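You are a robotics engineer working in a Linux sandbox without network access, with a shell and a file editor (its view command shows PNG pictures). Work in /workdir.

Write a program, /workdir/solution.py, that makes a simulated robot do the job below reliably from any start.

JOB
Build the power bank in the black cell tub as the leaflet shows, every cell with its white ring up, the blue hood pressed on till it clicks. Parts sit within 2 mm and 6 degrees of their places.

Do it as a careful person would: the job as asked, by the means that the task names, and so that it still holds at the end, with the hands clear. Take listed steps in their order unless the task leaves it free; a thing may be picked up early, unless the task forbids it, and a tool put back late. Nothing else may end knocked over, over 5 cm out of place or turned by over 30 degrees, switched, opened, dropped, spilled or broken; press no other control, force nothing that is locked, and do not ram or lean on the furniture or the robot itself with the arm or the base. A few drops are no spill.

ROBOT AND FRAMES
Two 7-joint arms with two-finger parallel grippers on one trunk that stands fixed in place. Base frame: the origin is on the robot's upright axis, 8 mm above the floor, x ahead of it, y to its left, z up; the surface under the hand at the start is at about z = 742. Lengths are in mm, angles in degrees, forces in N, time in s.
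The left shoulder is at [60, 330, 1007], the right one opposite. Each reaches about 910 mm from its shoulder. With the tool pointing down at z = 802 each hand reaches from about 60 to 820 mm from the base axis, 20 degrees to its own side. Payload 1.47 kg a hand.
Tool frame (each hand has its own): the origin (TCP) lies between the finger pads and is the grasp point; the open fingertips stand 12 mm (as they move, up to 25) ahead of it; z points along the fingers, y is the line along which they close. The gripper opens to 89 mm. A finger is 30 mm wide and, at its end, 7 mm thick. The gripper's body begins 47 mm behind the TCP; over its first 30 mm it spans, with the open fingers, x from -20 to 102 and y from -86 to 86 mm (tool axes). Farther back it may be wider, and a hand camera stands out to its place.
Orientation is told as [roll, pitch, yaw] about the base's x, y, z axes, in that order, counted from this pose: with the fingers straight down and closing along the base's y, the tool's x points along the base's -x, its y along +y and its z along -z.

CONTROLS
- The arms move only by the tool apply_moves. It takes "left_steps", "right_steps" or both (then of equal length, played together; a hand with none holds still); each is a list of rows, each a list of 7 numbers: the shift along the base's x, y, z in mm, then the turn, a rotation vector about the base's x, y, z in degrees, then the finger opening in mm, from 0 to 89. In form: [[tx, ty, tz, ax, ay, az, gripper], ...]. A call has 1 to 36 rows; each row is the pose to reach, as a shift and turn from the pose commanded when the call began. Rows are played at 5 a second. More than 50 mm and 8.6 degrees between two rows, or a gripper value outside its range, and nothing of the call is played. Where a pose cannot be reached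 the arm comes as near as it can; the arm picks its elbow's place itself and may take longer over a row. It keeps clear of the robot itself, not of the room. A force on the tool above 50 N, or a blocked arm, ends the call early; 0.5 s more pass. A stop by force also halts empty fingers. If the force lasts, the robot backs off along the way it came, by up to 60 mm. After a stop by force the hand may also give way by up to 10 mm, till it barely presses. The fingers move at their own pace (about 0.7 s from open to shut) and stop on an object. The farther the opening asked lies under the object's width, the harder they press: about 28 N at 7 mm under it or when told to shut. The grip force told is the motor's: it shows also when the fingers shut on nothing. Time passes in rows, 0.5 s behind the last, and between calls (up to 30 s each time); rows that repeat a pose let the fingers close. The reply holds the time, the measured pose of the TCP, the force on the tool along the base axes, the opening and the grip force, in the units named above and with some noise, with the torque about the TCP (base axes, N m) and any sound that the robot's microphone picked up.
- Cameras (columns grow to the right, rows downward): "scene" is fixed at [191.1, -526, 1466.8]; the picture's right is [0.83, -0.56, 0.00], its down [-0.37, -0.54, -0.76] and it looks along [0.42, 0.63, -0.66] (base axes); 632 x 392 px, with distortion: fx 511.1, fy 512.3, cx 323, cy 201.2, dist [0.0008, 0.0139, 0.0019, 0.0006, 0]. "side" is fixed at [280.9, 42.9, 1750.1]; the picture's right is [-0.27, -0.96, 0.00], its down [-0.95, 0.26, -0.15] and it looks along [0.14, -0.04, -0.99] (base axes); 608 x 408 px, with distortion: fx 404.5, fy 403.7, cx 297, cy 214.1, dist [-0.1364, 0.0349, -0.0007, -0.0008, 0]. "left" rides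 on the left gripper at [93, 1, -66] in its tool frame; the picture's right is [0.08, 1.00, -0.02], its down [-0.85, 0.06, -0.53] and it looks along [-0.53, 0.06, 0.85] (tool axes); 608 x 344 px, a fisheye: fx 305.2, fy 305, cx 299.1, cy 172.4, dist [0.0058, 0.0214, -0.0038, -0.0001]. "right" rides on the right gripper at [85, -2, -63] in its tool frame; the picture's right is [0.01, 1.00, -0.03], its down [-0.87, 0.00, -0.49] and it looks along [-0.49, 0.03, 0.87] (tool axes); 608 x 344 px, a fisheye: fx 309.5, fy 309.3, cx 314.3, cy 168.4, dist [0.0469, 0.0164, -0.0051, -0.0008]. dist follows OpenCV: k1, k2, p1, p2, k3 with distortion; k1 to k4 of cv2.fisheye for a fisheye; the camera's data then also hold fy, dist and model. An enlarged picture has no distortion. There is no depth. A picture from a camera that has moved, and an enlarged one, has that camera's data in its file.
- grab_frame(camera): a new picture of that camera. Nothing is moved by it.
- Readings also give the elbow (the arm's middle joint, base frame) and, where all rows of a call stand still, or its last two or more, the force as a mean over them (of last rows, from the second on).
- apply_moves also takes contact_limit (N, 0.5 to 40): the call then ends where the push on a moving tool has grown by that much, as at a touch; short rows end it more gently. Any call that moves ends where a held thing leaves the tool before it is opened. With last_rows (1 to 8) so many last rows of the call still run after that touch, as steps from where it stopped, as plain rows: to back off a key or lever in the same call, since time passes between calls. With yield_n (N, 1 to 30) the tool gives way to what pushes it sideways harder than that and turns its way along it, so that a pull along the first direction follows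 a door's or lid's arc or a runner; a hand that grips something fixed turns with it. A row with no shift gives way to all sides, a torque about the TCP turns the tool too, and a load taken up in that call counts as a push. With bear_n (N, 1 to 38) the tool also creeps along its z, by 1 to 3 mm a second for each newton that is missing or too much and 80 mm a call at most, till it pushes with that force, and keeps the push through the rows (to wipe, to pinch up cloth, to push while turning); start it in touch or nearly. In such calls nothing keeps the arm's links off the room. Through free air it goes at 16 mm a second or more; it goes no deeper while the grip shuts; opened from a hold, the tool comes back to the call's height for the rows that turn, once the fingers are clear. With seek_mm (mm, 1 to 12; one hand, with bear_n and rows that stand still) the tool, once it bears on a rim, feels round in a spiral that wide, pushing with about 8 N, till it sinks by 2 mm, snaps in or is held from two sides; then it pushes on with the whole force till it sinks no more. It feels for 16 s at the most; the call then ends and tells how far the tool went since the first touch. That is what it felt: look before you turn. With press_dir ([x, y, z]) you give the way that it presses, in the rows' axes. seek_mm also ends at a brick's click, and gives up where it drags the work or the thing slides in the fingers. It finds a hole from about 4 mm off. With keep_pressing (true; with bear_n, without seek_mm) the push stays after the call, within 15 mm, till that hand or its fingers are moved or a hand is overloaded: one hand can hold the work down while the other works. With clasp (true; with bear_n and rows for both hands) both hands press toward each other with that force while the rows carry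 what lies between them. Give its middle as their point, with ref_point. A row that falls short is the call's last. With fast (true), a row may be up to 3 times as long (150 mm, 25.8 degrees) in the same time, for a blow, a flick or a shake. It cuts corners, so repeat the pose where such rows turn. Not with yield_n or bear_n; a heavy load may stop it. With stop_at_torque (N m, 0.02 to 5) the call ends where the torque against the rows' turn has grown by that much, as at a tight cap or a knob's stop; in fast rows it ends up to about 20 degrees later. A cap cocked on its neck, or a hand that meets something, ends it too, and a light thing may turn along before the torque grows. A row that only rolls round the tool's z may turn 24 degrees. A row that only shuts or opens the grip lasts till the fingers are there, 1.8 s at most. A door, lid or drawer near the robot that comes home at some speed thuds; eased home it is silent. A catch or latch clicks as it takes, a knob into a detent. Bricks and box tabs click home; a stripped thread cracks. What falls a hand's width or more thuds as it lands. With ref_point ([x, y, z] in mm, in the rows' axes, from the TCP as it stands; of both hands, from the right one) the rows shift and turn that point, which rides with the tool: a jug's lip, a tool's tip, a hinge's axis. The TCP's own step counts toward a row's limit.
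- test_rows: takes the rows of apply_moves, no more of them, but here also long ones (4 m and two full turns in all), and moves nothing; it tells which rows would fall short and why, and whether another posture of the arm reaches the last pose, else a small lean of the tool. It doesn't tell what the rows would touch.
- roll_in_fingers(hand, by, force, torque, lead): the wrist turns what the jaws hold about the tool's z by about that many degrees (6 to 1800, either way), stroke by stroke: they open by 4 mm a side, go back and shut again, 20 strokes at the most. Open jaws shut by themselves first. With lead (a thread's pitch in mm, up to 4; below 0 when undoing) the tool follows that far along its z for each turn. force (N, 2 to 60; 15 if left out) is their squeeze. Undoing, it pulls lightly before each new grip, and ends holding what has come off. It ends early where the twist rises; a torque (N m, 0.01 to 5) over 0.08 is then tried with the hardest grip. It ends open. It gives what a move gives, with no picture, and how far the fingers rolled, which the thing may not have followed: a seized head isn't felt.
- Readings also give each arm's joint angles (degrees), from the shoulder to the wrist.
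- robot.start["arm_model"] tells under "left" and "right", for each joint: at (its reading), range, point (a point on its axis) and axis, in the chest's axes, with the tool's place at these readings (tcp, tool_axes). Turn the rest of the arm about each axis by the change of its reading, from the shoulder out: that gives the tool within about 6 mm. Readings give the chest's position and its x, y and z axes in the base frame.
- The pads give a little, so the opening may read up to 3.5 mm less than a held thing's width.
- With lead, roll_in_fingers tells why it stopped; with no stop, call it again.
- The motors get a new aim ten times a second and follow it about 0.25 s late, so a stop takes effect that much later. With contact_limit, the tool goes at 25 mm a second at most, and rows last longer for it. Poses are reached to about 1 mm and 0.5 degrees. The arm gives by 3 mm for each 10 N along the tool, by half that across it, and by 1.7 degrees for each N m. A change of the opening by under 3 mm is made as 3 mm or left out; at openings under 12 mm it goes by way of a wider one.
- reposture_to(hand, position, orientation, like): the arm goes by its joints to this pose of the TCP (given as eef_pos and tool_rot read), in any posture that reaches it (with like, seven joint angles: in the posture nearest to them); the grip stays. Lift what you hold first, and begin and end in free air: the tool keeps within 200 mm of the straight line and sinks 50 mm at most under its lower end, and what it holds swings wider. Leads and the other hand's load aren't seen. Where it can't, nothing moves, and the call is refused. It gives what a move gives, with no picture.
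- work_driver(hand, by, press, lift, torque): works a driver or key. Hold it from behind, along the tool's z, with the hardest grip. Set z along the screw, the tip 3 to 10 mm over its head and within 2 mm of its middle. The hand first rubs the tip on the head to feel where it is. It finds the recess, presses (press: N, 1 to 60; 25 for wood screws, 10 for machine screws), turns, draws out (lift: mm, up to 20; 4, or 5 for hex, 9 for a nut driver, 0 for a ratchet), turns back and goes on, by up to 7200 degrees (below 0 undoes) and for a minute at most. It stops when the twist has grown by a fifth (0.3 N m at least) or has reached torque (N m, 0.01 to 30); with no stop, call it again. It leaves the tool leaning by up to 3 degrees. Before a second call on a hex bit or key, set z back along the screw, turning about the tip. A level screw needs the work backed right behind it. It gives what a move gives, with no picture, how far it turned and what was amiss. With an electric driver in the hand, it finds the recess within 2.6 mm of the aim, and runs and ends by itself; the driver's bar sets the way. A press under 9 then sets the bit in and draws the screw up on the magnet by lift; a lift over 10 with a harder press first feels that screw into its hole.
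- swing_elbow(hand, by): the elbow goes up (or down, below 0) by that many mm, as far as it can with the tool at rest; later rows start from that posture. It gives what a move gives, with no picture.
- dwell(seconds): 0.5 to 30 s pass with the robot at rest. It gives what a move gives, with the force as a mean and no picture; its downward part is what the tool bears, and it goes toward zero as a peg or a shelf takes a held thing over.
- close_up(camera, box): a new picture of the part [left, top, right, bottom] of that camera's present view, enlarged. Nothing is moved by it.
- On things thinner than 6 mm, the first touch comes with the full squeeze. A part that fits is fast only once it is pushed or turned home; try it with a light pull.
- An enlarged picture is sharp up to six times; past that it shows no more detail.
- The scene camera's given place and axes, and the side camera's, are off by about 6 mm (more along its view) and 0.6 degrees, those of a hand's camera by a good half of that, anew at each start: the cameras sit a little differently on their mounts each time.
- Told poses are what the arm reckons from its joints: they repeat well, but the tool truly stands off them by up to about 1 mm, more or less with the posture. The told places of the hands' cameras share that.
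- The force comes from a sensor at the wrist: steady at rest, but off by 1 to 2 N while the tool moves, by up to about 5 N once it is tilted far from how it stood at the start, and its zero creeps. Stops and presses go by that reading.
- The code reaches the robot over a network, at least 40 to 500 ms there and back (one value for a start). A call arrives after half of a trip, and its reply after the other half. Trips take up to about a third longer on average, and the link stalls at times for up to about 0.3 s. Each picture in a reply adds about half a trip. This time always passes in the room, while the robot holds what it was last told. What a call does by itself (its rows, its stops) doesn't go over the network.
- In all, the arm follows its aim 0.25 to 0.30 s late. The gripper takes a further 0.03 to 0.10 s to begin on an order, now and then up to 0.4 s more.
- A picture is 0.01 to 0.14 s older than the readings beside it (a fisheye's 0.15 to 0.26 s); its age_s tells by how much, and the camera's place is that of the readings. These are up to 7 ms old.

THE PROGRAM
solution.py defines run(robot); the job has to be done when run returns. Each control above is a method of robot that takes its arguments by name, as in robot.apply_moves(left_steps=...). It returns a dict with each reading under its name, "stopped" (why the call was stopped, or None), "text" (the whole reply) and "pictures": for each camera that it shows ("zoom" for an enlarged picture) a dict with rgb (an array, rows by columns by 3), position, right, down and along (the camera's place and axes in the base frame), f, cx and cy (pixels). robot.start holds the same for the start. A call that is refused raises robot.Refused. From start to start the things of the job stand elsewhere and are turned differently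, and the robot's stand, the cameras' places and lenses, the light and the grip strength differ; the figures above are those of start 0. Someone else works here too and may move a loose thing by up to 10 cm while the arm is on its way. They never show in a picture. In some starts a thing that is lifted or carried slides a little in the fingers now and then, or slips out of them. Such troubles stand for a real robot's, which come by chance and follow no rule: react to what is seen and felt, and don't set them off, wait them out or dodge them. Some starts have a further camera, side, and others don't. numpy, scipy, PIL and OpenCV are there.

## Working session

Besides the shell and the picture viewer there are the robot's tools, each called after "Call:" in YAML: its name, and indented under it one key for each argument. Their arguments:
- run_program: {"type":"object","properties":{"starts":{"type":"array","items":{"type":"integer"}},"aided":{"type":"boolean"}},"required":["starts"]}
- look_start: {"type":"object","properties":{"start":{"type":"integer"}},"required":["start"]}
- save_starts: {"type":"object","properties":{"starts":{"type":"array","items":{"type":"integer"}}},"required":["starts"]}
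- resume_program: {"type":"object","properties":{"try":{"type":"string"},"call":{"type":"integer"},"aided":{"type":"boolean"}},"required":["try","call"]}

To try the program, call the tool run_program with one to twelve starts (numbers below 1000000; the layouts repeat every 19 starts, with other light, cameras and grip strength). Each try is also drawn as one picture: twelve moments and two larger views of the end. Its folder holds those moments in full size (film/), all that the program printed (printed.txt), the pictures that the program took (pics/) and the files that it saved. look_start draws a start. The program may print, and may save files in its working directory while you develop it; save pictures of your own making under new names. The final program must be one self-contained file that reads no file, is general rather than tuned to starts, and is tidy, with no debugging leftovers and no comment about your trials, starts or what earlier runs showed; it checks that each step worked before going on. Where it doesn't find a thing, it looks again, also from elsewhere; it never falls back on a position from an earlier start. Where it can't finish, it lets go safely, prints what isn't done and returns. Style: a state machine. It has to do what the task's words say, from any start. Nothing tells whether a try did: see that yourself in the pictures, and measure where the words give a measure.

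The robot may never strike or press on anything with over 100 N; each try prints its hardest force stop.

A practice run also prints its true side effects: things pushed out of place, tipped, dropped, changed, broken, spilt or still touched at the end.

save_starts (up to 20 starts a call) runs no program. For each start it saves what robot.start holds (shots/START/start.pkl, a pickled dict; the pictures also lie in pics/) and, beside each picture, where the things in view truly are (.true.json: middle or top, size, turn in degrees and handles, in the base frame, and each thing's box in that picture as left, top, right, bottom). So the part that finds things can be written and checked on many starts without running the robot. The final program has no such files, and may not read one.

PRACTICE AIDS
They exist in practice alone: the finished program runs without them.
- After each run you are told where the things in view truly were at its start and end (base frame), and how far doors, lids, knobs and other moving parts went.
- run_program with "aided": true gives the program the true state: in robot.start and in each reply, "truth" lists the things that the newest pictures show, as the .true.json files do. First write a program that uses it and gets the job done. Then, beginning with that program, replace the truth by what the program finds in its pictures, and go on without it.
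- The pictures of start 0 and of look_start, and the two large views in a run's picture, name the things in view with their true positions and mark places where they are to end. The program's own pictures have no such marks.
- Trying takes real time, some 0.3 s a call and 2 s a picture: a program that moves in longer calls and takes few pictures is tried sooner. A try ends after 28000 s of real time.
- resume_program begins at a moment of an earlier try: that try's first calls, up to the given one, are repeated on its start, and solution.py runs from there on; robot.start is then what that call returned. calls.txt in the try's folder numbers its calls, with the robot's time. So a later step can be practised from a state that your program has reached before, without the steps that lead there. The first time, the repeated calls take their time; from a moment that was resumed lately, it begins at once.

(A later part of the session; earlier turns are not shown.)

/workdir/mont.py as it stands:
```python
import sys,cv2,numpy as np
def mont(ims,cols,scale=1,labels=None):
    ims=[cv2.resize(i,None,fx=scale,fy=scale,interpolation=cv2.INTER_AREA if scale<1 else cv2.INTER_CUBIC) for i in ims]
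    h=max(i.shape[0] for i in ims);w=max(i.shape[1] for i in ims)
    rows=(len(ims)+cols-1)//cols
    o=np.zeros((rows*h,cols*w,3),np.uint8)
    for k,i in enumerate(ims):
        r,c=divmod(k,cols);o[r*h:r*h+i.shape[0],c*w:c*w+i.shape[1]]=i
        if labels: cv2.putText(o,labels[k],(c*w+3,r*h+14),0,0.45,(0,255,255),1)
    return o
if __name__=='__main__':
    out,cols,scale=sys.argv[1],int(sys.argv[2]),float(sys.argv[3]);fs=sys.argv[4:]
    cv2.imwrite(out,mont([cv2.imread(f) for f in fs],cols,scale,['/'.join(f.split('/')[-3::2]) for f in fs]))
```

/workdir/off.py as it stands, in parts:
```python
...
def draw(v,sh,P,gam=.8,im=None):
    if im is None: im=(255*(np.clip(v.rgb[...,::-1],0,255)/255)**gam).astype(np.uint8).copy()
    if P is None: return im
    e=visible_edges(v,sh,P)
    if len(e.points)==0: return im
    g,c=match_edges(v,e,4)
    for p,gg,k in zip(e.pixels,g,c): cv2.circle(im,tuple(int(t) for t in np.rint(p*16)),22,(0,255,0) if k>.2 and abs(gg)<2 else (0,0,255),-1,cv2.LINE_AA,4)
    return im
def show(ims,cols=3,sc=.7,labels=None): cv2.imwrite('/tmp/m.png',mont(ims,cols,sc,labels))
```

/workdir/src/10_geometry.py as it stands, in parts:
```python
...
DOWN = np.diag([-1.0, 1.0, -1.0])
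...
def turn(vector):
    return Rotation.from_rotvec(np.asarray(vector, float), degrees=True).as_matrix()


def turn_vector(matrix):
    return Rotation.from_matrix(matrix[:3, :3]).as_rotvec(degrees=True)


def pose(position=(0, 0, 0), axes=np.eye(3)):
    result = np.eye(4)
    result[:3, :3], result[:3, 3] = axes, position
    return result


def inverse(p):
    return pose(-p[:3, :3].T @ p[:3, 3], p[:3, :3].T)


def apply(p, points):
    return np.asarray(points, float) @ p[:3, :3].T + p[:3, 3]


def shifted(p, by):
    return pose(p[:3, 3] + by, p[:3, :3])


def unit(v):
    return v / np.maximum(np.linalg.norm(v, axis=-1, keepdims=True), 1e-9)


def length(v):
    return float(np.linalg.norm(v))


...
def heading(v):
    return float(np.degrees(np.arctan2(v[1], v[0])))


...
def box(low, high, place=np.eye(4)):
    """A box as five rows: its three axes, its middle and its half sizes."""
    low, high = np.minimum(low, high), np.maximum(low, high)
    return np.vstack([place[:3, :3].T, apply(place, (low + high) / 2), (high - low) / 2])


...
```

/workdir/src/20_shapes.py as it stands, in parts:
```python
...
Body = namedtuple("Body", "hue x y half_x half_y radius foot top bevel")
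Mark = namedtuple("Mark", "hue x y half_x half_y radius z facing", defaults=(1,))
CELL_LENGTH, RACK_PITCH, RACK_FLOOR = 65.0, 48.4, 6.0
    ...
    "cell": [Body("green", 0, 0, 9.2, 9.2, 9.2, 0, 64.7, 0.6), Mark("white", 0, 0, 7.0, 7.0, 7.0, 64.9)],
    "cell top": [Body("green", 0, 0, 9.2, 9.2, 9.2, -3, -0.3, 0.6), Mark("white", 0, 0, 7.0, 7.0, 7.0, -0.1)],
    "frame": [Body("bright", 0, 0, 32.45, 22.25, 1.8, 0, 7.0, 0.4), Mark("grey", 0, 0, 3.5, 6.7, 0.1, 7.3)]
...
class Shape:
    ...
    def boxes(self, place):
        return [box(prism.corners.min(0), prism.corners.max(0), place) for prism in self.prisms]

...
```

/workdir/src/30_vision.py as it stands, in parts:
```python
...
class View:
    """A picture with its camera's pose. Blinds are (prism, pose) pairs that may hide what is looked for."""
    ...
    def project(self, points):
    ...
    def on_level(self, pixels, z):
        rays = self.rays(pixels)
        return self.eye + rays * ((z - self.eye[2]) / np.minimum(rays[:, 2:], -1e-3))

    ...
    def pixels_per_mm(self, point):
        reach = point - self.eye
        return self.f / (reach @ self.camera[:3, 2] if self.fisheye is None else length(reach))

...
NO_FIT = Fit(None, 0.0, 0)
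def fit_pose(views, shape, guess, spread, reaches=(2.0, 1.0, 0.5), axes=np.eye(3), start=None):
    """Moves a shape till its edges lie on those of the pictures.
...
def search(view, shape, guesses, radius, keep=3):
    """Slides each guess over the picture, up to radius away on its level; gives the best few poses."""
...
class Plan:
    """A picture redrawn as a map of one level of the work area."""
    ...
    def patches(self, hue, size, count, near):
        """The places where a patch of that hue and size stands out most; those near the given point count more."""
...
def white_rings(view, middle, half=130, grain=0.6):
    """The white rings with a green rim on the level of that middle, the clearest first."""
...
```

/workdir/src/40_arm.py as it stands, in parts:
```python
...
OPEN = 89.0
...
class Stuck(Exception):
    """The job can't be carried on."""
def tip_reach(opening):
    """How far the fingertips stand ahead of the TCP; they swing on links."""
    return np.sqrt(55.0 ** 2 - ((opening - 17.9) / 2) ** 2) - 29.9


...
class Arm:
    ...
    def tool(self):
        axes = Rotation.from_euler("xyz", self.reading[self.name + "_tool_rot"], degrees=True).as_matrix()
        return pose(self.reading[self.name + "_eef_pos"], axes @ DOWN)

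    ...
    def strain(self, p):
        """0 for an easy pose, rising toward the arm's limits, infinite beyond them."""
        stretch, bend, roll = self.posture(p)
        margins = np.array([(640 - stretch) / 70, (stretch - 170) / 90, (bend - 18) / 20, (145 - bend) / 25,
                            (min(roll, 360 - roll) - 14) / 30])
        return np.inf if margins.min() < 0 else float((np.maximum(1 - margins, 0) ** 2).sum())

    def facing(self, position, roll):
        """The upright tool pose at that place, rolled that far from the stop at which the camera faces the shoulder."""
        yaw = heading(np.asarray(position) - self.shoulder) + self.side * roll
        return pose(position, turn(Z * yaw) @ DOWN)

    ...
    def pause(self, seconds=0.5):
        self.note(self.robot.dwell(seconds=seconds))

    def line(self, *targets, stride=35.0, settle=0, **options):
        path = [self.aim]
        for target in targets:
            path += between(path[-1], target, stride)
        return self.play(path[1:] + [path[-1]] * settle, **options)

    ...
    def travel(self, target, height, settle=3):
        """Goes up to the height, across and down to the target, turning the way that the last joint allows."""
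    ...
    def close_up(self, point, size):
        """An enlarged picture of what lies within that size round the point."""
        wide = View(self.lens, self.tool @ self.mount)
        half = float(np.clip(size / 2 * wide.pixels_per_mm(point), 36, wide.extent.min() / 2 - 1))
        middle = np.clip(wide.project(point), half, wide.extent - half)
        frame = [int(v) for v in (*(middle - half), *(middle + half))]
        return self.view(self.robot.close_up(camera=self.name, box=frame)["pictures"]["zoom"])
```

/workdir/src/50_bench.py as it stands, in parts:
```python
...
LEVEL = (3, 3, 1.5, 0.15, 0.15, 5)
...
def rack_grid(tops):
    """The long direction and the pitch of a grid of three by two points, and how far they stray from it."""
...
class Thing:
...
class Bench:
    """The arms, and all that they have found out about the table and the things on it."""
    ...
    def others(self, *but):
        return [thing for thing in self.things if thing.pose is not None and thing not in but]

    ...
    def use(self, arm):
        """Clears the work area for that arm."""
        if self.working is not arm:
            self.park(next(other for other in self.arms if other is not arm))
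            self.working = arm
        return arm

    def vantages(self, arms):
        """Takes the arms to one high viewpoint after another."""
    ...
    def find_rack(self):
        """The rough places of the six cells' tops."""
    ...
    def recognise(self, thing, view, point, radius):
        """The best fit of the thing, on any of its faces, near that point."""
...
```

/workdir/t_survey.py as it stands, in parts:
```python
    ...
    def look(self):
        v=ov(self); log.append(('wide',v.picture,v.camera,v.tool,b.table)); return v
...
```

```bash
cd /workdir && cat src/50_bench.py t_survey.py off.py ev_survey.py summ.py
```

```text
# ---------------------------------------------------------------- what is where

TOLD_TABLE = 742.0
LEAFLET_LEAN, LEAFLET_WIDTH, LEAFLET_LENGTH = 34.0, 450.0, 350.0
SPIN = {"cell": 12, "button": 12, "frame": 2, "gauge": 2, "tub": 2, "board": 1, "hood": 1}
HUES = {"cell": "green", "button": "orange", "frame": "bright", "gauge": "striped", "tub": "dark", "board": "green",
        "hood": "blue"}
UPRIGHT, ON_FRONT, ON_BACK, ON_HEAD = (turn(X * a) for a in (0, 90, -90, 180))
FACES = {"cell": [UPRIGHT, turn(Y * 90)], "button": [UPRIGHT, turn(Y * 90), ON_HEAD], "tub": [UPRIGHT],
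         "frame": [UPRIGHT], "board": [UPRIGHT], "gauge": [UPRIGHT, ON_FRONT],
         "hood": [UPRIGHT, ON_FRONT, ON_BACK, turn(Y * 90), turn(Y * -90), ON_HEAD]}
LEVEL = (3, 3, 1.5, 0.15, 0.15, 5)
GOOD_FIT, SURE_FIT = 0.6, {"gauge": 0.8, "button": 0.85, "hood": 0.7}


def rack_grid(tops):
    """The long direction and the pitch of a grid of three by two points, and how far they stray from it."""
    flat = tops[:, :2] - tops[:, :2].mean(0)
    axes = np.linalg.svd(flat)[2]
    pitch = np.sqrt((flat ** 2).sum() / 5.5)
    grid = pitch * np.array(list(itertools.product((-1, 0, 1), (-0.5, 0.5))))
    return axes[0], pitch, np.linalg.norm(grid[:, None] - flat @ axes.T, axis=2).min(1).max()


class Thing:
    def __init__(self, kind, shape, place=None):
        self.kind, self.shape, self.pose = kind, shape, place
        self.hues = [HUES[kind]]

    @property
    def middle(self):
        return apply(self.pose, self.shape.middle)

    @property
    def corners(self):
        return apply(self.pose, self.shape.corners)

    @property
    def blinds(self):
        return [(prism, self.pose) for prism in self.shape.prisms]


class Bench:
    """The arms, and all that they have found out about the table and the things on it."""

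    def __init__(self, robot):
        self.arms = [Arm(robot, name) for name in HANDS]
        self.table, self.scale = TOLD_TABLE, 1.0
        self.things, self.stands, self.leaflet, self.outline = [], [], [], []
        self.working = None

    @property
    def high(self):
        return self.table + 200

    def shape(self, kind):
        return Shape(DRAWINGS[kind], self.scale)

    def others(self, *but):
        return [thing for thing in self.things if thing.pose is not None and thing not in but]

    def obstacles(self, *but):
        top = box([-500, -2000, self.table - 100], [2000, 2000, self.table])
        return np.array([top, *self.leaflet, *(b for thing in self.others(*but) for b in thing.shape.boxes(thing.pose))])

    def park(self, arm):
        arm.travel(arm.facing([230, 590 * arm.side, self.table + 250], 60), self.high, settle=0)

    def use(self, arm):
        """Clears the work area for that arm."""
        if self.working is not arm:
            self.park(next(other for other in self.arms if other is not arm))
            self.working = arm
        return arm

    def vantages(self, arms):
        """Takes the arms to one high viewpoint after another."""
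        for x, y in ((400, 80), (500, 140), (320, 10), (390, 220)):
            for arm in sorted(arms, key=lambda arm: arm is not self.working):
                axes = turn(Z * arm.side * y / 10) @ turn(Y * 12) @ DOWN
                try:
                    self.use(arm).travel(pose([x, y * arm.side, self.table + 320], axes), self.high)
                except Blocked:
                    continue
                yield arm

    def find_rack(self):
        """The rough places of the six cells' tops."""
        level = self.table + RACK_FLOOR + CELL_LENGTH * self.scale
        for arm in self.vantages(self.arms):
            for point in Plan(arm.look(), level - 25).patches("green", 130, 3, arm.tool[:3, 3]):
                view = arm.close_up(point, 260)
                tops = white_rings(view, view.on_level(view.project(point), level)[0])[:6]
                if len(tops) == 6 and rack_grid(tops)[2] < 6:
                    return tops
        raise Stuck("the six cells weren't found")

    def calibrate(self, arm, tops):
        """Finds how the hand's camera truly sits from the cells' tops seen in many poses; gives these, or None."""
        self.use(arm)
        ring, middle, sightings = self.shape("cell top"), tops.mean(0), []
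        for roll, above, aside, lean in ((60, 190, 0, 0), (60, 100, 0, 0), (60, 110, 45, 0), (100, 130, 0, 20),
                                         (100, 130, 0, -20), (150, 100, 0, 0), (240, 100, 0, 0), (240, 110, -45, 0),
                                         (240, 190, 0, 0)):
            target = arm.facing(middle, roll) @ pose(axes=turn(Y * lean)) @ pose([0, aside, -above])
            if np.isinf(arm.strain(target)):
                target = shifted(target, 55 * unit((arm.shoulder - middle) * [1, 1, 0]))
            if np.isinf(arm.strain(target)):
                continue
            arm.travel(target, middle[2] + 90 if sightings else self.high)
            view = arm.close_up(middle, 160)
            for index, top in enumerate(tops):
                for guess in search(view, ring, [pose(top)], 22, 1):
                    fit = fit_pose([view], ring, guess, (9, 9, 9, 0.1, 0.1, 0.1))
                    if fit.score > 0.7:
                        sightings.append((view, index, view.project(fit.pose[:3, 3])))
        if len(sightings) < 28:
            return None

        def mount(x):
            return arm.told_mount @ pose(x[:3], turn(x[3:6]))

        def misses(x):
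            camera, gaps = mount(x), [x[:3] / 40, x[3:6] / 2.5]
            for view, index, pixel in sightings:
                view.camera = view.tool @ camera
                gaps.append((view.project(x[6:].reshape(-1, 3)[index]) - pixel) / view.pixels_per_mm(middle))
            return np.concatenate(gaps)

        solution = least_squares(misses, np.r_[np.zeros(6), tops.ravel()], loss="soft_l1", f_scale=0.3)
        if np.percentile(np.abs(solution.fun), 95) > 0.9:
            return None
        arm.mount = mount(solution.x)
        return solution.x[6:].reshape(-1, 3)

    def feel_height(self, arm, tops):
        """Touches a cell's top, which settles the camera's place along the fingers; gives the tops, or None."""
        top = min(tops, key=lambda point: arm.strain(arm.facing(point, 240)) + length(point - tops.mean(0)) / 100)
        touch = arm.facing(top + Z * tip_reach(0), 240)
        arm.opening = 0.0
        arm.travel(shifted(touch, 25 * Z), top[2] + 60)
        fit = fit_pose([arm.close_up(top, 40)], self.shape("cell top"), pose(top), (3, 3, 0.3, 0.1, 0.1, 0.1))
        felt = None
        if fit.score > 0.5:
            arm.line(shifted(touch, 5 * Z), stride=5, settle=2, contact_limit=5)
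            free = arm.force[2]
            if arm.line(shifted(touch, -6 * Z), stride=0.6, contact_limit=3):
                arm.pause()
                felt = arm.tool[2, 3] - touch[2, 3] if arm.force[2] - free > -1 else None
        arm.line(shifted(touch, 50 * Z))
        arm.opening = OPEN
        if felt is None or abs(felt) > 4:
            return None
        arm.mount = shifted(arm.mount, -felt * Z)
        return tops + felt * Z

    def measure_rack(self, tops):
        """The cells' pitch gives the size of the kit, and their tops the height of the table."""
        along, pitch, _ = rack_grid(tops)
        self.scale = pitch / RACK_PITCH
        self.table = tops[:, 2].mean() - CELL_LENGTH * self.scale - RACK_FLOOR
        rack = pose([*tops[:, :2].mean(0), self.table], turn(Z * heading(along)))
        self.stands = [box([-78 * self.scale, -50 * self.scale, 0], [78 * self.scale, 50 * self.scale, 20], rack)]
        shape = self.shape("cell")
        self.things = [Thing("cell", shape, pose(top - Z * CELL_LENGTH * self.scale)) for top in tops]

    def find_leaflet(self):
        """Notes the leaflet as an obstacle."""
        for arm in self.vantages(self.arms):
            foot = Plan(arm.look(), self.table).leaflet_foot()
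            if foot is not None:
                axes = turn(Z * (heading(foot[1] - foot[0]) - 90)) @ turn(Y * LEAFLET_LEAN)
                half = LEAFLET_WIDTH - min(length(foot[1] - foot[0]), LEAFLET_WIDTH) / 2
                self.leaflet = [box([0, -half, -100], [250, half, LEAFLET_LENGTH], pose([*np.mean(foot, 0), self.table], axes))]
                self.outline += list(foot)
                return

    def resting_poses(self, thing, point, level):
        faces = FACES[thing.kind]
        for face in faces:
            round_on_end = SPIN[thing.kind] > 2 and abs(face[2, 2]) > 0.5
            half_turn = SPIN[thing.kind] == 2 and abs(face[2, 2]) > 0.5 and len(thing.hues) == 1
            yaws = [0] if round_on_end else range(0, 180 if half_turn else 360, 5)
            yield [thing.shape.resting(point[0], point[1], level, turn(Z * yaw) @ face) for yaw in yaws]

    def recognise(self, thing, view, point, radius):
        """The best fit of the thing, on any of its faces, near that point."""
        fits = [NO_FIT]
        level = self.table + (0 if thing.kind in ("tub", "hood") else 7)
        for guesses in self.resting_poses(thing, point, level):
            height = apply(guesses[0], thing.shape.middle)[2]
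            slide = (view.on_level(view.project(point), height)[0] - point) * [1, 1, 0]
            for guess in search(view, thing.shape, [shifted(guess, slide) for guess in guesses], radius):
                fits.append(fit_pose([view], thing.shape, guess, (4, 4, 1 if level == self.table else 6, 0.2, 0.2, 6)))
        return max(fits, key=lambda fit: fit.score * fit.seen / (fit.seen + 20))

    def spot(self, thing, arm, wide, near):
        """Tries the likeliest patches of a wide picture; gives the thing's pose, or None."""
        hidden = [other.corners for other in self.others(thing)]
        plan = Plan(wide, self.table + min(thing.shape.height / 2 + 8, 30), hidden, self.leaflet)
        radius = 9 + thing.shape.size / 4
        patches = [plan.patches(hue, min(thing.shape.size * 0.8, 75), 4, near) for hue in thing.hues]
        for point in (point for rank in itertools.zip_longest(*patches) for point in rank if point is not None):
            view = arm.close_up(point, thing.shape.size + 2 * radius)
            view.blinds += [blind for other in self.others(thing) for blind in other.blinds]
            fit = self.recognise(thing, view, point, radius)
            if fit.score > SURE_FIT.get(thing.kind, GOOD_FIT) and fit.seen > 60:
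                return fit.pose
        return None

    def find(self, things, arms, near):
        """Looks for the things from above, from one viewpoint after another, till all are found."""
        for thing in things:
            thing.pose = None
        for arm in self.vantages(arms):
            wide = arm.look()
            for thing in (thing for thing in things if thing.pose is None):
                thing.pose = self.spot(thing, arm, wide, near)
                near = near if thing.pose is None else (near + thing.middle) / 2
            if all(thing.pose is not None for thing in things):
                return
        raise Stuck("not found: " + ", ".join(thing.kind for thing in things if thing.pose is None))

import pickle,time
def run(robot):
    T=robot.start.get('truth',[]); b=Bench(robot); log=[]
    ov=Arm.look
    def look(self):
        v=ov(self); log.append(('wide',v.picture,v.camera,v.tool,b.table)); return v
    Arm.look=look
    orc=Bench.recognise
    def rec(self,thing,view,point,radius):
        t=time.time(); f=orc(self,thing,view,point,radius); print('   rec',thing.kind,point.round(),'%.2f'%f.score,f.seen,'%.1fs'%(time.time()-t)); log.append(('rec',thing.kind,view.picture,view.camera,point,b.table,b.scale)); return f
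    Bench.recognise=rec
    tops=b.find_rack(); out=[]
    for arm in sorted(b.arms,key=lambda a:length(a.shoulder-tops.mean(0))):
        t=b.calibrate(arm,tops)
        if t is None: out.append(arm.name+' CALFAIL'); continue
        t2=b.feel_height(arm,t)
        if t2 is None: out.append(arm.name+' FEELFAIL'); t2=t
        tops=t2; b.measure_rack(tops); d=inverse(arm.told_mount)@arm.mount
        out.append(f'{arm.name} {d[:3,3].round(1)} {turn_vector(d).round(2)} felt {(t2-t)[0,2]:.2f} mid {tops.mean(0).round(1)} s {b.scale:.4f} table {b.table:.1f}')
    b.find_leaflet(); out.append(f'leaflet {np.round(b.outline).tolist()}')
    if b.leaflet:
        p=np.r_[np.mean(b.outline,0),b.table]; a=b.working
        a.travel(pose([p[0]-270,p[1]*.6+a.side*60,b.table+300],turn(Y*-30)@DOWN),b.high); v=a.close_up(p+[85,0,125],420)
        B=b.leaflet[0]; u,w=np.meshgrid(np.arange(230,-230,-.8),np.arange(330,0,-.8)); cv2.imwrite('leaflet.png',v.sample(v.project(p+u[...,None]*B[1]+w[...,None]*B[2]))[...,::-1])
    new=[Thing(k,b.shape(k)) for k in('hood','tub','frame','board','button','gauge')]; b.things+=new
    try: b.find(new,b.arms,tops.mean(0))
    except Stuck as e: out.append(str(e))
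    pickle.dump((log,out,[(t.kind,t.pose,None if t.pose is None else t.middle) for t in new]),open('log.pkl','wb'))
    print(' '*1500)
import sys,pickle,time,glob,json
for _f in sorted(glob.glob('/workdir/src/*.py')): exec(compile(open(_f).read(),_f,'exec'))
from mont import mont
np.set_printoptions(suppress=True,linewidth=170,precision=2)
def pic(f):
    d=json.load(open(f[:-4]+'.json')); d={k:np.array(v) if isinstance(v,list) else v for k,v in d.items()}; d['rgb']=cv2.imread(f)[...,::-1]; return d
def told(f): p=pic(f); return View(p,Arm.told_camera(p))
def draw(v,sh,P,gam=.8,im=None):
    if im is None: im=(255*(np.clip(v.rgb[...,::-1],0,255)/255)**gam).astype(np.uint8).copy()
    if P is None: return im
    e=visible_edges(v,sh,P)
    if len(e.points)==0: return im
    g,c=match_edges(v,e,4)
    for p,gg,k in zip(e.pixels,g,c): cv2.circle(im,tuple(int(t) for t in np.rint(p*16)),22,(0,255,0) if k>.2 and abs(gg)<2 else (0,0,255),-1,cv2.LINE_AA,4)
    return im
def show(ims,cols=3,sc=.7,labels=None): cv2.imwrite('/tmp/m.png',mont(ims,cols,sc,labels))
from off import *
for d in sorted(glob.glob(f'runs/{sys.argv[1]}_*')):
    st=int(d.split('start')[1])%19
    try: l,o,th=pickle.load(open(d+'/log.pkl','rb'))
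    except Exception as e: print(d,e); continue
    T={}
    for f in glob.glob(f'shots/{st}/pics/*.true.json'):
        for t in json.load(open(f))['things']: T[t['name'].split()[-1]]=t
    print(d,T['tub']['foot_top_z'][0],'recs',sum(e[0]=='rec' for e in l)); print('  '+'\n  '.join(x for x in o if 'leaflet' not in x))
    print('  ',*[f"{k[:2]}{'None' if m is None else (m-T[k]['centre']).round().astype(int).tolist()}".replace(' ','') for k,p,m in th])
    print('  ',*[x.split()[1][:2]+x.split()[-3] for x in open(d+'/printed.txt') if 'rec ' in x])
import json,pickle,glob,numpy as np
for s in range(19):
    d=pickle.load(open(f'shots/{s}/start.pkl','rb'))
    T={}
    for f in glob.glob(f'shots/{s}/pics/*.true.json'):
        for t in json.load(open(f))['things']:
            T[(t['name'],tuple(t['centre']))]=t
    print(s,d['left_eef_pos'],d['right_eef_pos'],d['right_tool_rot'],np.round(d['pictures']['scene']['position']))
    o=[]
    for k,t in sorted(T.items()):
        if 'round cell' in t['name']: o.append((t['tilt'])); sz=t['size'],t['foot_top_z']; continue
        print('   ',t['name'].split()[-1],*[int(v) for v in t['centre']],'|',*[int(v) for v in t['size']],'|',int(t['yaw']),t['tilt'],end=';')
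    print('\n   cells',o,sz)
print(d.keys()); print(d['text']); print(d['arm_model'])
```

```bash
cd /workdir && python -c "
import json,glob,numpy as np
for s in range(19):
    T={}
    for f in glob.glob(f'shots/{s}/pics/*.true.json'):
        for t in json.load(open(f))['things']:
            T[(t['name'],tuple(t['centre']))]=t
    print(s,end=' ')
    for k,t in sorted(T.items()):
        if 'round cell' in t['name']: continue
        print(t['name'].split()[-1][:4],*[int(v) for v in t['centre'][:2]],'y%d'%int(t['yaw']),end='; ')
    print()
t=json.load(open('shots/0/pics/000_side.true.json')) if 0 else json.load(open(glob.glob('shots/0/pics/*side*.true.json')[0]))
print(json.dumps(t)[:2500])
"
```

```text
0 tub 608 87 y49; hood 572 -183 y43; gaug 471 -18 y-97; rest 410 -34 y-97; rack 390 119 y-91; butt 465 -67 y152; boar 416 -35 y-97; fram 344 -8 y93; 
1 tub 416 -33 y63; hood 662 3 y-149; gaug 565 -147 y-115; rest 505 -147 y-115; rack 428 126 y-86; butt 542 -195 y-115; boar 510 -149 y-115; fram 462 -110 y70; 
2 tub 254 133 y54; hood 524 -54 y103; gaug 423 -85 y-91; rest 362 -108 y-91; rack 445 145 y-63; leaf 770 -15 y-94; butt 422 -136 y-70; boar 368 -108 y-91; fram 302 -85 y98; 
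3 tub 575 -55 y81; hood 625 87 y10; gaug 469 -213 y-133; rest 409 -190 y-133; rack 403 101 y-90; leaf 762 -135 y-98; butt 434 -251 y-45; boar 413 -194 y151; fram 368 -152 y60; 
4 tub 467 130 y158; hood 654 -63 y110; gaug 507 -118 y-91; rest 452 -140 y-91; rack 666 63 y-104; leaf 867 -115 y-101; butt 506 -166 y65; boar 459 -148 y85; fram 403 -127 y92; 
5 tub 564 -116 y177; hood 593 59 y-8; gaug 439 -38 y-96; rest 376 -57 y-96; rack 371 107 y-120; leaf 780 76 y-82; butt 433 -91 y62; boar 382 -58 y-96; fram 315 -35 y96; 
6 tub 386 -47 y22; hood 625 117 y126; gaug 599 -125 y-84; rest 547 -154 y-84; rack 522 12 y-113; butt 603 -173 y-102; boar 552 -153 y101; fram 496 -159 y106; 
7 tub 369 118 y128; hood 485 -226 y-64; gaug 528 -84 y-97; rest 464 -100 y-97; rack 522 98 y-121; leaf 784 1 y-94; butt 523 -132 y-130; boar 471 -101 y-97; fram 407 -93 y-76; 
8 tub 387 32 y-152; hood 504 56 y-73; gaug 448 -53 y-44; rest 426 -111 y-44; rack 368 181 y-80; leaf 762 53 y-96; butt 485 -88 y141; boar 438 -96 y167; fram 387 -133 y140; 
9 tub 333 -244 y-135; hood 514 -101 y-139; gaug 556 -247 y-100; rest 499 -260 y-100; rack 572 24 y-72; butt 548 -295 y47; boar 504 -261 y-100; fram 452 -236 y-90; 
10 tub 317 -236 y-29; hood 329 91 y-36; gaug 418 -40 y-72; rest 366 -81 y-72; rack 480 76 y-75; leaf 698 -9 y-93; butt 432 -86 y-46; boar 372 -79 y108; fram 307 -110 y93; 
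11 tub 555 -168 y167; hood 618 -38 y179; gaug 505 -47 y-113; rest 442 -48 y-113; rack 379 110 y-102; butt 484 -96 y119; boar 448 -51 y-113; fram 386 -41 y54; 
12 tub 533 137 y-150; hood 663 176 y41; gaug 469 -124 y-113; rest 409 -125 y-113; rack 408 49 y-61; butt 450 -169 y-102; boar 415 -127 y-113; fram 357 -101 y74; 
13 tub 375 46 y134; hood 287 155 y71; gaug 398 -64 y-56; rest 361 -117 y-56; rack 501 217 y-94; leaf 747 73 y-97; butt 426 -105 y-8; boar 374 -111 y73; fram 323 -160 y122; 
14 tub 484 -5 y17; hood 325 -39 y-18; gaug 481 -155 y-43; rest 459 -214 y-43; rack 391 101 y-94; leaf 739 -139 y-81; butt 518 -190 y15; boar 458 -208 y128; fram 411 -246 y-59; 
15 tub 402 38 y87; hood 505 -228 y-109; gaug 606 -28 y-70; rest 561 -72 y-70; rack 540 90 y-90; butt 625 -78 y-12; boar 567 -70 y110; fram 504 -75 y109; 
16 tub 546 -180 y66; hood 570 -67 y-118; gaug 439 -268 y-94; rest 380 -289 y-94; rack 404 -7 y-71; leaf 753 -201 y-98; butt 435 -320 y-120; boar 385 -289 y-94; fram 326 -285 y86; 
17 tub 577 -113 y23; hood 659 10 y-24; gaug 479 -103 y-80; rest 427 -138 y-80; rack 535 75 y-92; leaf 854 -200 y-86; butt 488 -156 y68; boar 432 -137 y-80; fram 365 -149 y-79; 
18 tub 651 132 y-61; hood 666 13 y-115; gaug 511 -140 y-81; rest 455 -172 y-81; rack 423 107 y-47; butt 518 -187 y-105; boar 455 -183 y80; fram 401 -197 y-99; 
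{"time_s": 0.0, "things": [{"name": "black cell tub", "centre": [608.0, 87.0, 757.0], "size": [70.0, 49.0, 31.0], "yaw": 49.0, "tilt": 0, "foot_top_z": [742.0, 773.0], "box": [231, 141, 263, 171]}, {"name": "green round cell", "centre": [342.0, 144.0, 781.0], "size": [19.0, 19.0, 66.0], "yaw": -13.0, "tilt": 0, "foot_top_z": [748.0, 814.0], "box": [246, 257, 256, 265]}, {"name": "green round cell", "centre": [341.0, 95.0, 781.0], "size": [19.0, 19.0, 66.0], "yaw": -177.0, "tilt": 0, "foot_top_z": [748.0, 814.0], "box": [265, 252, 274, 261]}, {"name": "green round cell", "centre": [391.0, 143.0, 781.0], "size": [19.0, 19.0, 66.0], "yaw": 111.0, "tilt": 0, "foot_top_z": [748.0, 814.0], "box": [240, 237, 251, 247]}, {"name": "green round cell", "centre": [390.0, 94.0, 781.0], "size": [19.0, 19.0, 66.0], "yaw": 145.0, "tilt": 0, "foot_top_z": [748.0, 814.0], "box": [260, 232, 270, 242]}, {"name": "green round cell", "centre": [439.0, 142.0, 781.0], "size": [19.0, 19.0, 66.0], "yaw": -88.0, "tilt": 0, "foot_top_z": [748.0, 814.0], "box": [235, 217, 246, 228]}, {"name": "green round cell", "centre": [439.0, 93.0, 781.0], "size": [19.0, 19.0, 66.0], "yaw": 118.0, "tilt": 0, "foot_top_z": [748.0, 814.0], "box": [256, 212, 265, 223]}, {"name": "white contact frame", "centre": [344.0, -8.0, 753.0], "size": [66.0, 45.0, 9.0], "yaw": 93.0, "tilt": 0, "foot_top_z": [748.0, 758.0], "box": [295, 232, 326, 257]}, {"name": "power board", "centre": [416.0, -35.0, 761.0], "size": [57.0, 37.0, 12.0], "yaw": -97.0, "tilt": 0, "foot_top_z": [755.0, 767.0], "box": [301, 206, 325, 223]}, {"name": "charge gauge", "centre": [471.0, -18.0, 759.0], "size": [22.0, 11.0, 8.0], "yaw": -97.0, "tilt": 0, "foot_top_z": [755.0, 763.0], "box": [296, 192, 305, 198]}, {"name": "orange push button", "centre":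 [465.0, -67.0, 762.0], "size": [11.0, 11.0, 13.0], "yaw": 152.0, "tilt": 0, "foot_top_z": [755.0, 768.0]}, {"name": "blue hood", "centre": [572.0, -183.0, 767.0], "size": [70.0, 49.0, 76.0], "yaw": 43.0, "tilt": 90, "foot_top_z": [742.0, 792.0], "box": [331, 118, 372, 162]}, {"name": "grey board rest", "centre": [410.0, -34.0, 749.0], "size": [108.0, 170.0, 13.0], "yaw": -97.0, "tilt": 0, "foot_top_z": [742.0, 755.0], "box": [288, 181, 339, 253]}, {"name": "grey cell rack", "centre": [390.0, 119.0, 752.0], "size": [98.0, 153.0, 20.0], "yaw": -91.0, "tilt": 0, "foot_top_z": [742.0, 763.0], "box": [231, 208, 283, 275]}]}
```

View /workdir/start0/pics/000_scene.png

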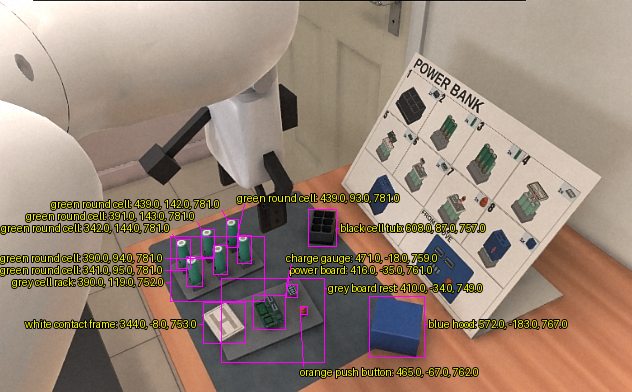

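```bash
cd /workdir && cat > /tmp/a.py <<'E'
from off import *
for s in range(19):
    T={}
    for f in glob.glob(f'shots/{s}/pics/*.true.json'):
        for t in json.load(open(f))['things']:
            T[(t['name'],tuple(t['centre']))]=t
    c=np.array([t['centre'] for t in T.values() if 'round cell' in t['name']])
    print(s,len(c),np.round(rack_grid(c)[1:],1) if len(c)==6 else '',set(c[:,2]),sorted(set(t['name'] for t in T.values())-{'black cell tub','green round cell','white contact frame','power board','charge gauge','orange push button','blue hood','grey board rest','grey cell rack'}))
    if s==18: print(c)
E
PYTHONPATH=. python /tmp/a.py; ls runs/008_start18 runs/008_start18/pics | head -40; grep -i -n "moved\|someone" runs/008_start18/*.txt | head
```

```text
runs/008_start18:
calls.txt
film
film.png
pics
printed.txt
solution.py

runs/008_start18/pics:
000_left.json
000_left.png
000_right.json
000_right.png
000_scene.json
000_scene.png
000_side.json
000_side.png
006_left.json
006_left.png
007_zoom.json
007_zoom.png
008_zoom.json
008_zoom.png
015_right.json
015_right.png
016_zoom.json
016_zoom.png
017_zoom.json
017_zoom.png
018_zoom.json
018_zoom.png
021_right.json
021_right.png
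022_zoom.json
022_zoom.png
023_zoom.json
023_zoom.png
024_zoom.json
024_zoom.png
031_left.jsonTraceback (most recent call last):
  File "/tmp/a.py", line 1, in <module>
    from off import *
  File "/workdir/off.py", line 2, in <module>
    for _f in sorted(glob.glob('/workdir/src/*.py')): exec(compile(open(_f).read(),_f,'exec'))
                                                      ~~~~^^^^^^^^^^^^^^^^^^^^^^^^^^^^^^^^^^^^
  File "/workdir/src/10_geometry.py", line 9, in <module>
    import cv2
ModuleNotFoundError: No module named 'cv2'
```

```bash
cd /workdir && echo $PYTHONPATH; cp /tmp/a.py a.py && python a.py
```

```text
0 6 [48.8  0.8] {np.float64(781.0)} []
1 6 [47.1  0. ] {np.float64(781.0)} []
2 6 [46.4  0.5] {np.float64(794.0)} ['leaflet']
3 6 [44.3 20.4] {np.float64(779.0)} ['leaflet']
4 6 [49.1  0.4] {np.float64(798.0)} ['leaflet']
5 6 [49.   0.6] {np.float64(783.0)} ['leaflet']
6 6 [45.7  0. ] {np.float64(778.0), np.float64(779.0)} []
7 6 [45.   0.5] {np.float64(791.0)} ['leaflet']
8 6 [45.9  0.7] {np.float64(784.0)} ['leaflet']
9 6 [45.4  0.8] {np.float64(791.0)} []
10 6 [46.   0.5] {np.float64(786.0)} ['leaflet']
11 6 [44.3 19.8] {np.float64(795.0)} []
12 6 [44.4  0.5] {np.float64(779.0)} []
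13 6 [44.9  0.8] {np.float64(796.0)} ['leaflet']
14 6 [45.7 20.1] {np.float64(797.0)} ['leaflet']
15 6 [46.5  0.6] {np.float64(796.0)} []
16 6 [45.3 21.6] {np.float64(794.0)} ['leaflet']
17 6 [46.4  0.4] {np.float64(787.0)} ['leaflet']
18 6 [40.4 15. ] {np.float64(778.0)} []
[[375.  93. 778.]
 [406.  60. 778.]
 [408. 123. 778.]
 [438.  91. 778.]
 [436. 130. 778.]
 [470. 121. 778.]]
```

View /workdir/runs/008_start18/pics/007_zoom.png

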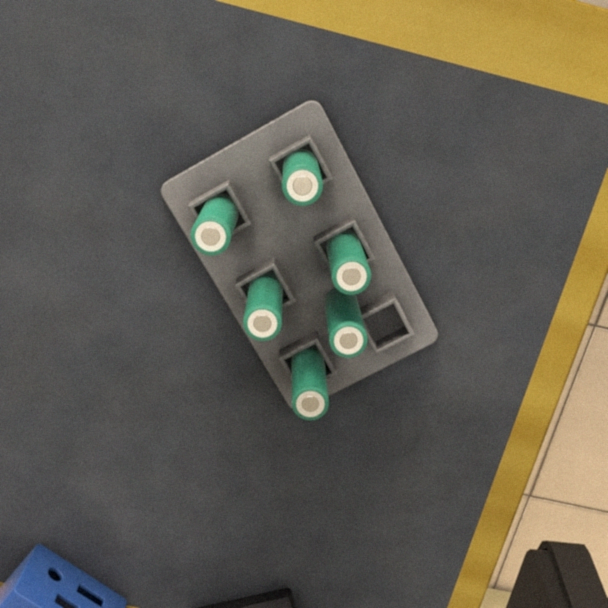

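```bash
cd /workdir && cut -c1-200 runs/008_start7/calls.txt | sed -n 25,48p; ls runs/008_start7/pics | grep png | tr '\n' ' '
```

```text
25 29.8 s test_rows
26 34.2 s apply_moves
27 34.4 s close_up
28 34.8 s test_rows
29 36.9 s apply_moves
30 37.1 s close_up
31 37.5 s test_rows
32 39.9 s apply_moves
33 40.1 s close_up
34 40.7 s test_rows
35 43.8 s apply_moves
36 44.0 s close_up
37 45.1 s apply_moves
38 45.3 s test_rows
39 49.7 s apply_moves
40 49.9 s test_rows
41 55.5 s apply_moves
42 55.7 s close_up
43 56.1 s test_rows
44 58.4 s apply_moves
45 58.6 s close_up
46 59.0 s test_rows
47 61.2 s apply_moves
48 61.4 s close_up
000_left.png 000_right.png 000_scene.png 000_side.png 006_left.png 007_zoom.png 010_zoom.png 014_zoom.png 017_zoom.png 021_zoom.png 024_zoom.png 028_zoom.png 031_zoom.png 035_zoom.png 039_zoom.png 042_zoom.png 050_zoom.png 053_zoom.png 057_zoom.png 060_zoom.png 064_zoom.png 067_zoom.png 071_zoom.png 074_zoom.png 078_zoom.png 081_zoom.png 091_right.png 094_zoom.png 098_right.png 099_zoom.png 100_zoom.png 101_zoom.png 102_zoom.png 103_zoom.png 104_zoom.png 
```

```bash
cd /workdir && python mont.py /tmp/m.png 2 0.6 runs/008_start7/pics/042_zoom.png runs/008_start7/pics/081_zoom.png; cat runs/008_start7/pics/042_zoom.json; python ev_survey.py 008 | head -30
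```

```text
{"position": [606.7, 167.0, 939.2], "right": [0.6492, -0.76, 0.0324], "down": [-0.6624, -0.5438, 0.5153], "along": [-0.374, -0.356, -0.8564], "f": 2126.4, "cx": 497.6, "cy": 100.5, "age_s": 0.217}runs/008_start13 760.0 recs 22
  left [ 0.3 -4.4 -0.2] [-0.33  0.17 -0.05] felt -0.35 mid [500.2 217.  826. ] s 0.9313 table 759.5
  right [2.  1.6 3.6] [0.18 0.08 0.24] felt -0.03 mid [500.6 218.  826.2] s 0.9327 table 759.5
   ho[-1,1,1] tu[-1,1,0] fr[-1,0,3] bo[-1,1,3] bu[-1,0,-4] ga[-1,1,3]
   ho0.95 tu0.75 fr0.54 fr0.26 fr0.32 fr0.26 bo0.96 bu0.97 ga1.00 fr0.54 fr0.29 fr0.26 fr0.21 fr0.21 fr0.29 fr0.35 fr0.12 fr0.24 fr0.14 fr0.25 fr0.23 fr0.95
runs/008_start18 [Errno 2] No such file or directory: 'runs/008_start18/log.pkl'
runs/008_start4 759.0 recs 9
  left [-0.   0.7 -6. ] [ 0.21  0.2  -0.22] felt 1.13 mid [667.9  63.9 831.2] s 1.0124 table 759.4
  right CALFAIL
   ho[3,0,1] tu[2,0,2] fr[2,2,4] bo[1,2,4] bu[4,-1,-2] ga[-204,-166,1]
   ho0.86 tu0.81 fr0.31 fr0.32 fr0.94 bo0.93 bu0.99 ga0.50 ga0.83
runs/008_start7 754.0 recs 6
  left FEELFAIL
  left [-2.   0.5  2. ] [0.09 0.33 0.05] felt 0.00 mid [522.9  99.  821.5] s 0.9284 table 755.2
  right [-0.5 -2.9  3.4] [-0.05  0.06 -0.27] felt 0.67 mid [522.4  97.2 820.9] s 0.9278 table 754.6
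   ho[0,1,1] tu[0,0,0] fr[0,0,4] bo[-2,1,4] bu[2,0,-4] ga[-1,0,3]
   ho0.93 tu0.80 fr0.95 bo0.96 bu1.00 ga1.00
```

View /tmp/m.png

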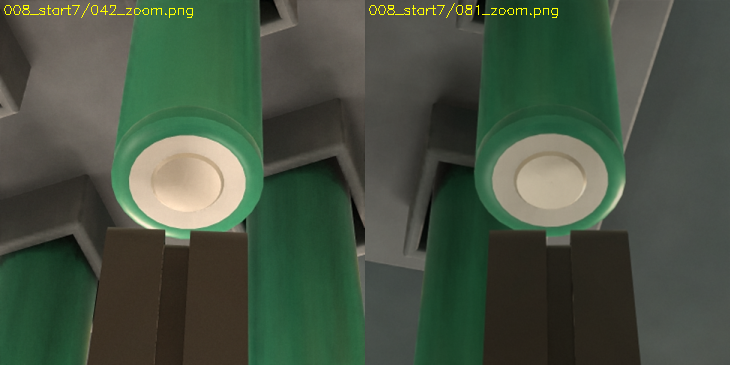

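```bash
cd /workdir && mkdir -p old && cp -r src old/src_008 && python - <<'E'
import re
s=open('src/50_bench.py').read()
a=s.index('def rack_grid'); b=s.index('class Thing')
s=s[:a]+'''def rack_grid(tops):
    """Fits the rack's three by two sockets to the cells: its middle, its step as x + iy, and which cells are in sockets."""
    points = tops[:, 0] + 1j * tops[:, 1]
    grid = np.array([x + 1j * y for x in (-1, 0, 1) for y in (-0.5, 0.5)])
    trials = [np.abs(points[:, None] - a - (grid - socket) * (b - a))
              for a, b in itertools.permutations(points, 2) if abs(abs(b - a) - RACK_PITCH) < 10 for socket in grid[:4]]
    if not trials:
        return 0j, 0j, np.zeros(len(tops), bool)
    gaps = min(trials, key=lambda gaps: np.minimum(gaps.min(1), 4).sum())
    socketed = gaps.min(1) < 4
    terms = np.c_[np.ones(len(tops)), grid[gaps.argmin(1)]]
    return (*np.linalg.lstsq(terms[socketed], points[socketed], rcond=None)[0], socketed)


def best_fit(fits):
    return max([NO_FIT, *fits], key=lambda fit: fit.score * fit.seen / (fit.seen + 20))


def locate(view, shape, place, radius, spread=LEVEL):
    """The shape's pose in one view, given that it lies within that radius of the place."""
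    guesses = [pose(place[:3, 3], turn(Z * yaw) @ place[:3, :3]) for yaw in (0, -4, 4)]
    return best_fit(fit_pose([view], shape, guess, spread) for guess in [place, *search(view, shape, guesses, radius, 2)])


'''+s[b:]
a=s.index('    def find_rack'); b=s.index('    def find_leaflet')
s=s[:a]+'''    def find_rack(self):
        """The rough places of the cells' tops."""
        level = self.table + RACK_FLOOR + CELL_LENGTH * self.scale
        for arm in self.vantages(self.arms):
            for point in Plan(arm.look(), level - 25).patches("green", 130, 3, arm.tool[:3, 3]):
                view = arm.close_up(point, 260)
                tops = white_rings(view, view.on_level(view.project(point), level)[0])[:6]
                if rack_grid(tops)[2].sum() >= 4:
                    return tops
        raise Stuck("the cells weren't found")

    def calibrate(self, arm, marks):
        """Finds how the hand's camera truly sits from things seen in many poses, and corrects their places."""
        self.use(arm)
        tops, sightings = np.array([mark.top for mark in marks]), []
        middle = tops.mean(0)
        size = max(2 * length(mark.top - middle) + mark.shape.size + 25 for mark in marks)
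        inward = unit((arm.shoulder - middle) * [1, 1, 0])
        for roll, above, aside, lean in ((60, 190, 0, 0), (60, 100, 0, 0), (60, 110, 45, 0), (100, 130, 0, 20),
                                         (100, 130, 0, -20), (150, 100, 0, 0), (240, 100, 0, 0), (240, 110, -45, 0),
                                         (240, 190, 0, 0)):
            wish = arm.facing(middle, roll) @ pose(axes=turn(Y * lean)) @ pose([0, aside, -above])
            wish[2, 3] += max(0, self.table + 45 - middle[2])
            targets = [shifted(wish, inward * by) for by in (0, 35, 70, 105)]
            target = next((target for target in targets if arm.strain(target) < 2), None)
            if target is None:
                continue
            arm.travel(target, self.table + 150 if sightings else self.high)
            view = arm.close_up(middle, size)
            for index, mark in enumerate(marks):
                fit = locate(view, mark.shape, mark.pose, 16, (9, 9, 9, 0.1, 0.1, 5))
                if fit.score > 0.7:
                    sightings.append((view, index, view.project(apply(fit.pose, Z * mark.shape.height))))

        def mount(x):
            return arm.told_mount @ pose(x[:3], turn(x[3:6]))

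        def misses(x):
            camera, gaps = mount(x), [x[:3] / 40, x[3:6] / 2.5]
            for view, index, pixel in sightings:
                view.camera = view.tool @ camera
                gaps.append((view.project(x[6:].reshape(-1, 3)[index]) - pixel) / view.pixels_per_mm(middle))
            return np.concatenate(gaps)

        solution = least_squares(misses, np.r_[np.zeros(6), tops.ravel()], loss="soft_l1", f_scale=0.3)
        solution = least_squares(misses, solution.x, loss="cauchy", f_scale=0.5)
        agreeing = np.linalg.norm(solution.fun[6:].reshape(-1, 2), axis=1) < 0.8
        if agreeing.sum() < max(4.6 * len(marks), 0.75 * len(sightings)):
            return False
        arm.mount = mount(solution.x)
        for mark, top in zip(marks, solution.x[6:].reshape(-1, 3)):
            mark.pose = shifted(mark.pose, top - mark.top)
        return True

    def feel_height(self, arm, mark, point):
        """Touches a point on a thing's top, which settles the camera's place along the fingers; gives the correction."""
        along = heading(mark.pose[:3, 0])
        touch = min((pose(point + Z * tip_reach(0), turn(Z * (along + yaw)) @ DOWN) for yaw in range(0, 360, 90)),
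                    key=lambda p: arm.strain(p) + length(turn_vector(p @ inverse(arm.tool))) / 200)
        if np.isinf(arm.strain(touch)):
            return 0.0
        arm.opening, felt = 0.0, 0.0
        arm.travel(shifted(touch, 25 * Z), self.table + 140)
        fit = fit_pose([arm.close_up(point, mark.shape.size + 15)], mark.shape, mark.pose, LEVEL)
        if fit.score > 0.5 and not arm.line(shifted(touch, 5 * Z), stride=5, settle=2, contact_limit=5):
            if arm.line(shifted(touch, -4 * Z), stride=0.6, contact_limit=3):
                arm.pause()
                felt = float(np.clip(arm.tool[2, 3] - touch[2, 3], -2.5, 2.5))
        arm.line(shifted(touch, 50 * Z))
        arm.opening = OPEN
        arm.mount = shifted(arm.mount, -felt * Z)
        return felt

    def measure_rack(self, tops):
        """The cells' pitch gives the size of the kit, and their tops the height of the table."""
        middle, step, socketed = rack_grid(tops)
        self.scale = abs(step) / RACK_PITCH
        self.table = tops[socketed, 2].mean() - CELL_LENGTH * self.scale - RACK_FLOOR
        rack = pose([middle.real, middle.imag, self.table], turn(Z * np.angle(step, deg=True)))
        self.stands["rack"] = box([-78 * self.scale, -50 * self.scale, 0], [78 * self.scale, 50 * self.scale, 21], rack)
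        shape = self.shape("cell")
        self.things = [Thing("cell", shape, pose(top - Z * CELL_LENGTH * self.scale)) for top in tops]

'''+s[b:]
s=s.replace('''    @property
    def corners(self):''','''    @property
    def top(self):
        return apply(self.pose, Z * self.shape.height)

    @property
    def corners(self):''')
s=s.replace("self.things, self.stands, self.leaflet, self.outline = [], [], [], []","self.things, self.stands, self.leaflet, self.outline = [], {}, [], []")
s=s.replace("return np.array([top, *self.leaflet, *(b for thing in self.others(*but) for b in thing.shape.boxes(thing.pose))])",
"""things = [b for thing in self.others(*but) for b in thing.shape.boxes(thing.pose)]
        return np.array([top, *self.leaflet, *self.stands.values(), *things])""")
s=s.replace('''        fits = [NO_FIT]
        level''','''        fits = []
        level''').replace("        return max(fits, key=lambda fit: fit.score * fit.seen / (fit.seen + 20))","        return best_fit(fits)")
s=s.replace('{"gauge": 0.8, "button": 0.85, "hood": 0.7}','{"gauge": 0.87, "button": 0.85, "hood": 0.7}')
open('src/50_bench.py','w').write(s)
s=open('src/20_shapes.py').read()
s=s.replace('''"cell top": [Body("green", 0, 0, 9.2, 9.2, 9.2, -3, -0.3, 0.6), Mark("white", 0, 0, 7.0, 7.0, 7.0, -0.1)],''','''"ring": [Body(None, 0, 0, 9.2, 9.2, 9.2, -3, 0, 0.6), Mark("white", 0, 0, 7.0, 7.0, 7.0, -0.1)],''')
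open('src/20_shapes.py','w').write(s)
E
cat > a.py <<'E'
from off import *
l,o,th=pickle.load(open('runs/008_start13/log.pkl','rb'))
r=[e for e in l if e[0]=='rec' and e[1]=='frame']
ims=[]
for e in (r[0],r[4],r[-1]):
    v=View(e[2],e[3]); b=Bench.__new__(Bench); b.table,b.scale=e[5:7]; t=Thing('frame',b.shape('frame'))
    f=b.recognise(t,v,e[4],28); print(f.score,f.pose[:3,3]); ims.append(draw(v,t.shape,f.pose,1))
show(ims,3,.8)
E
python a.py
```

```text
0.5401069518716578 [ 322.11 -159.36  768.54]
0.5358974358974359 [ 321.23 -159.81  767.12]
0.9530386740331491 [ 321.64 -159.54  768.51]
```

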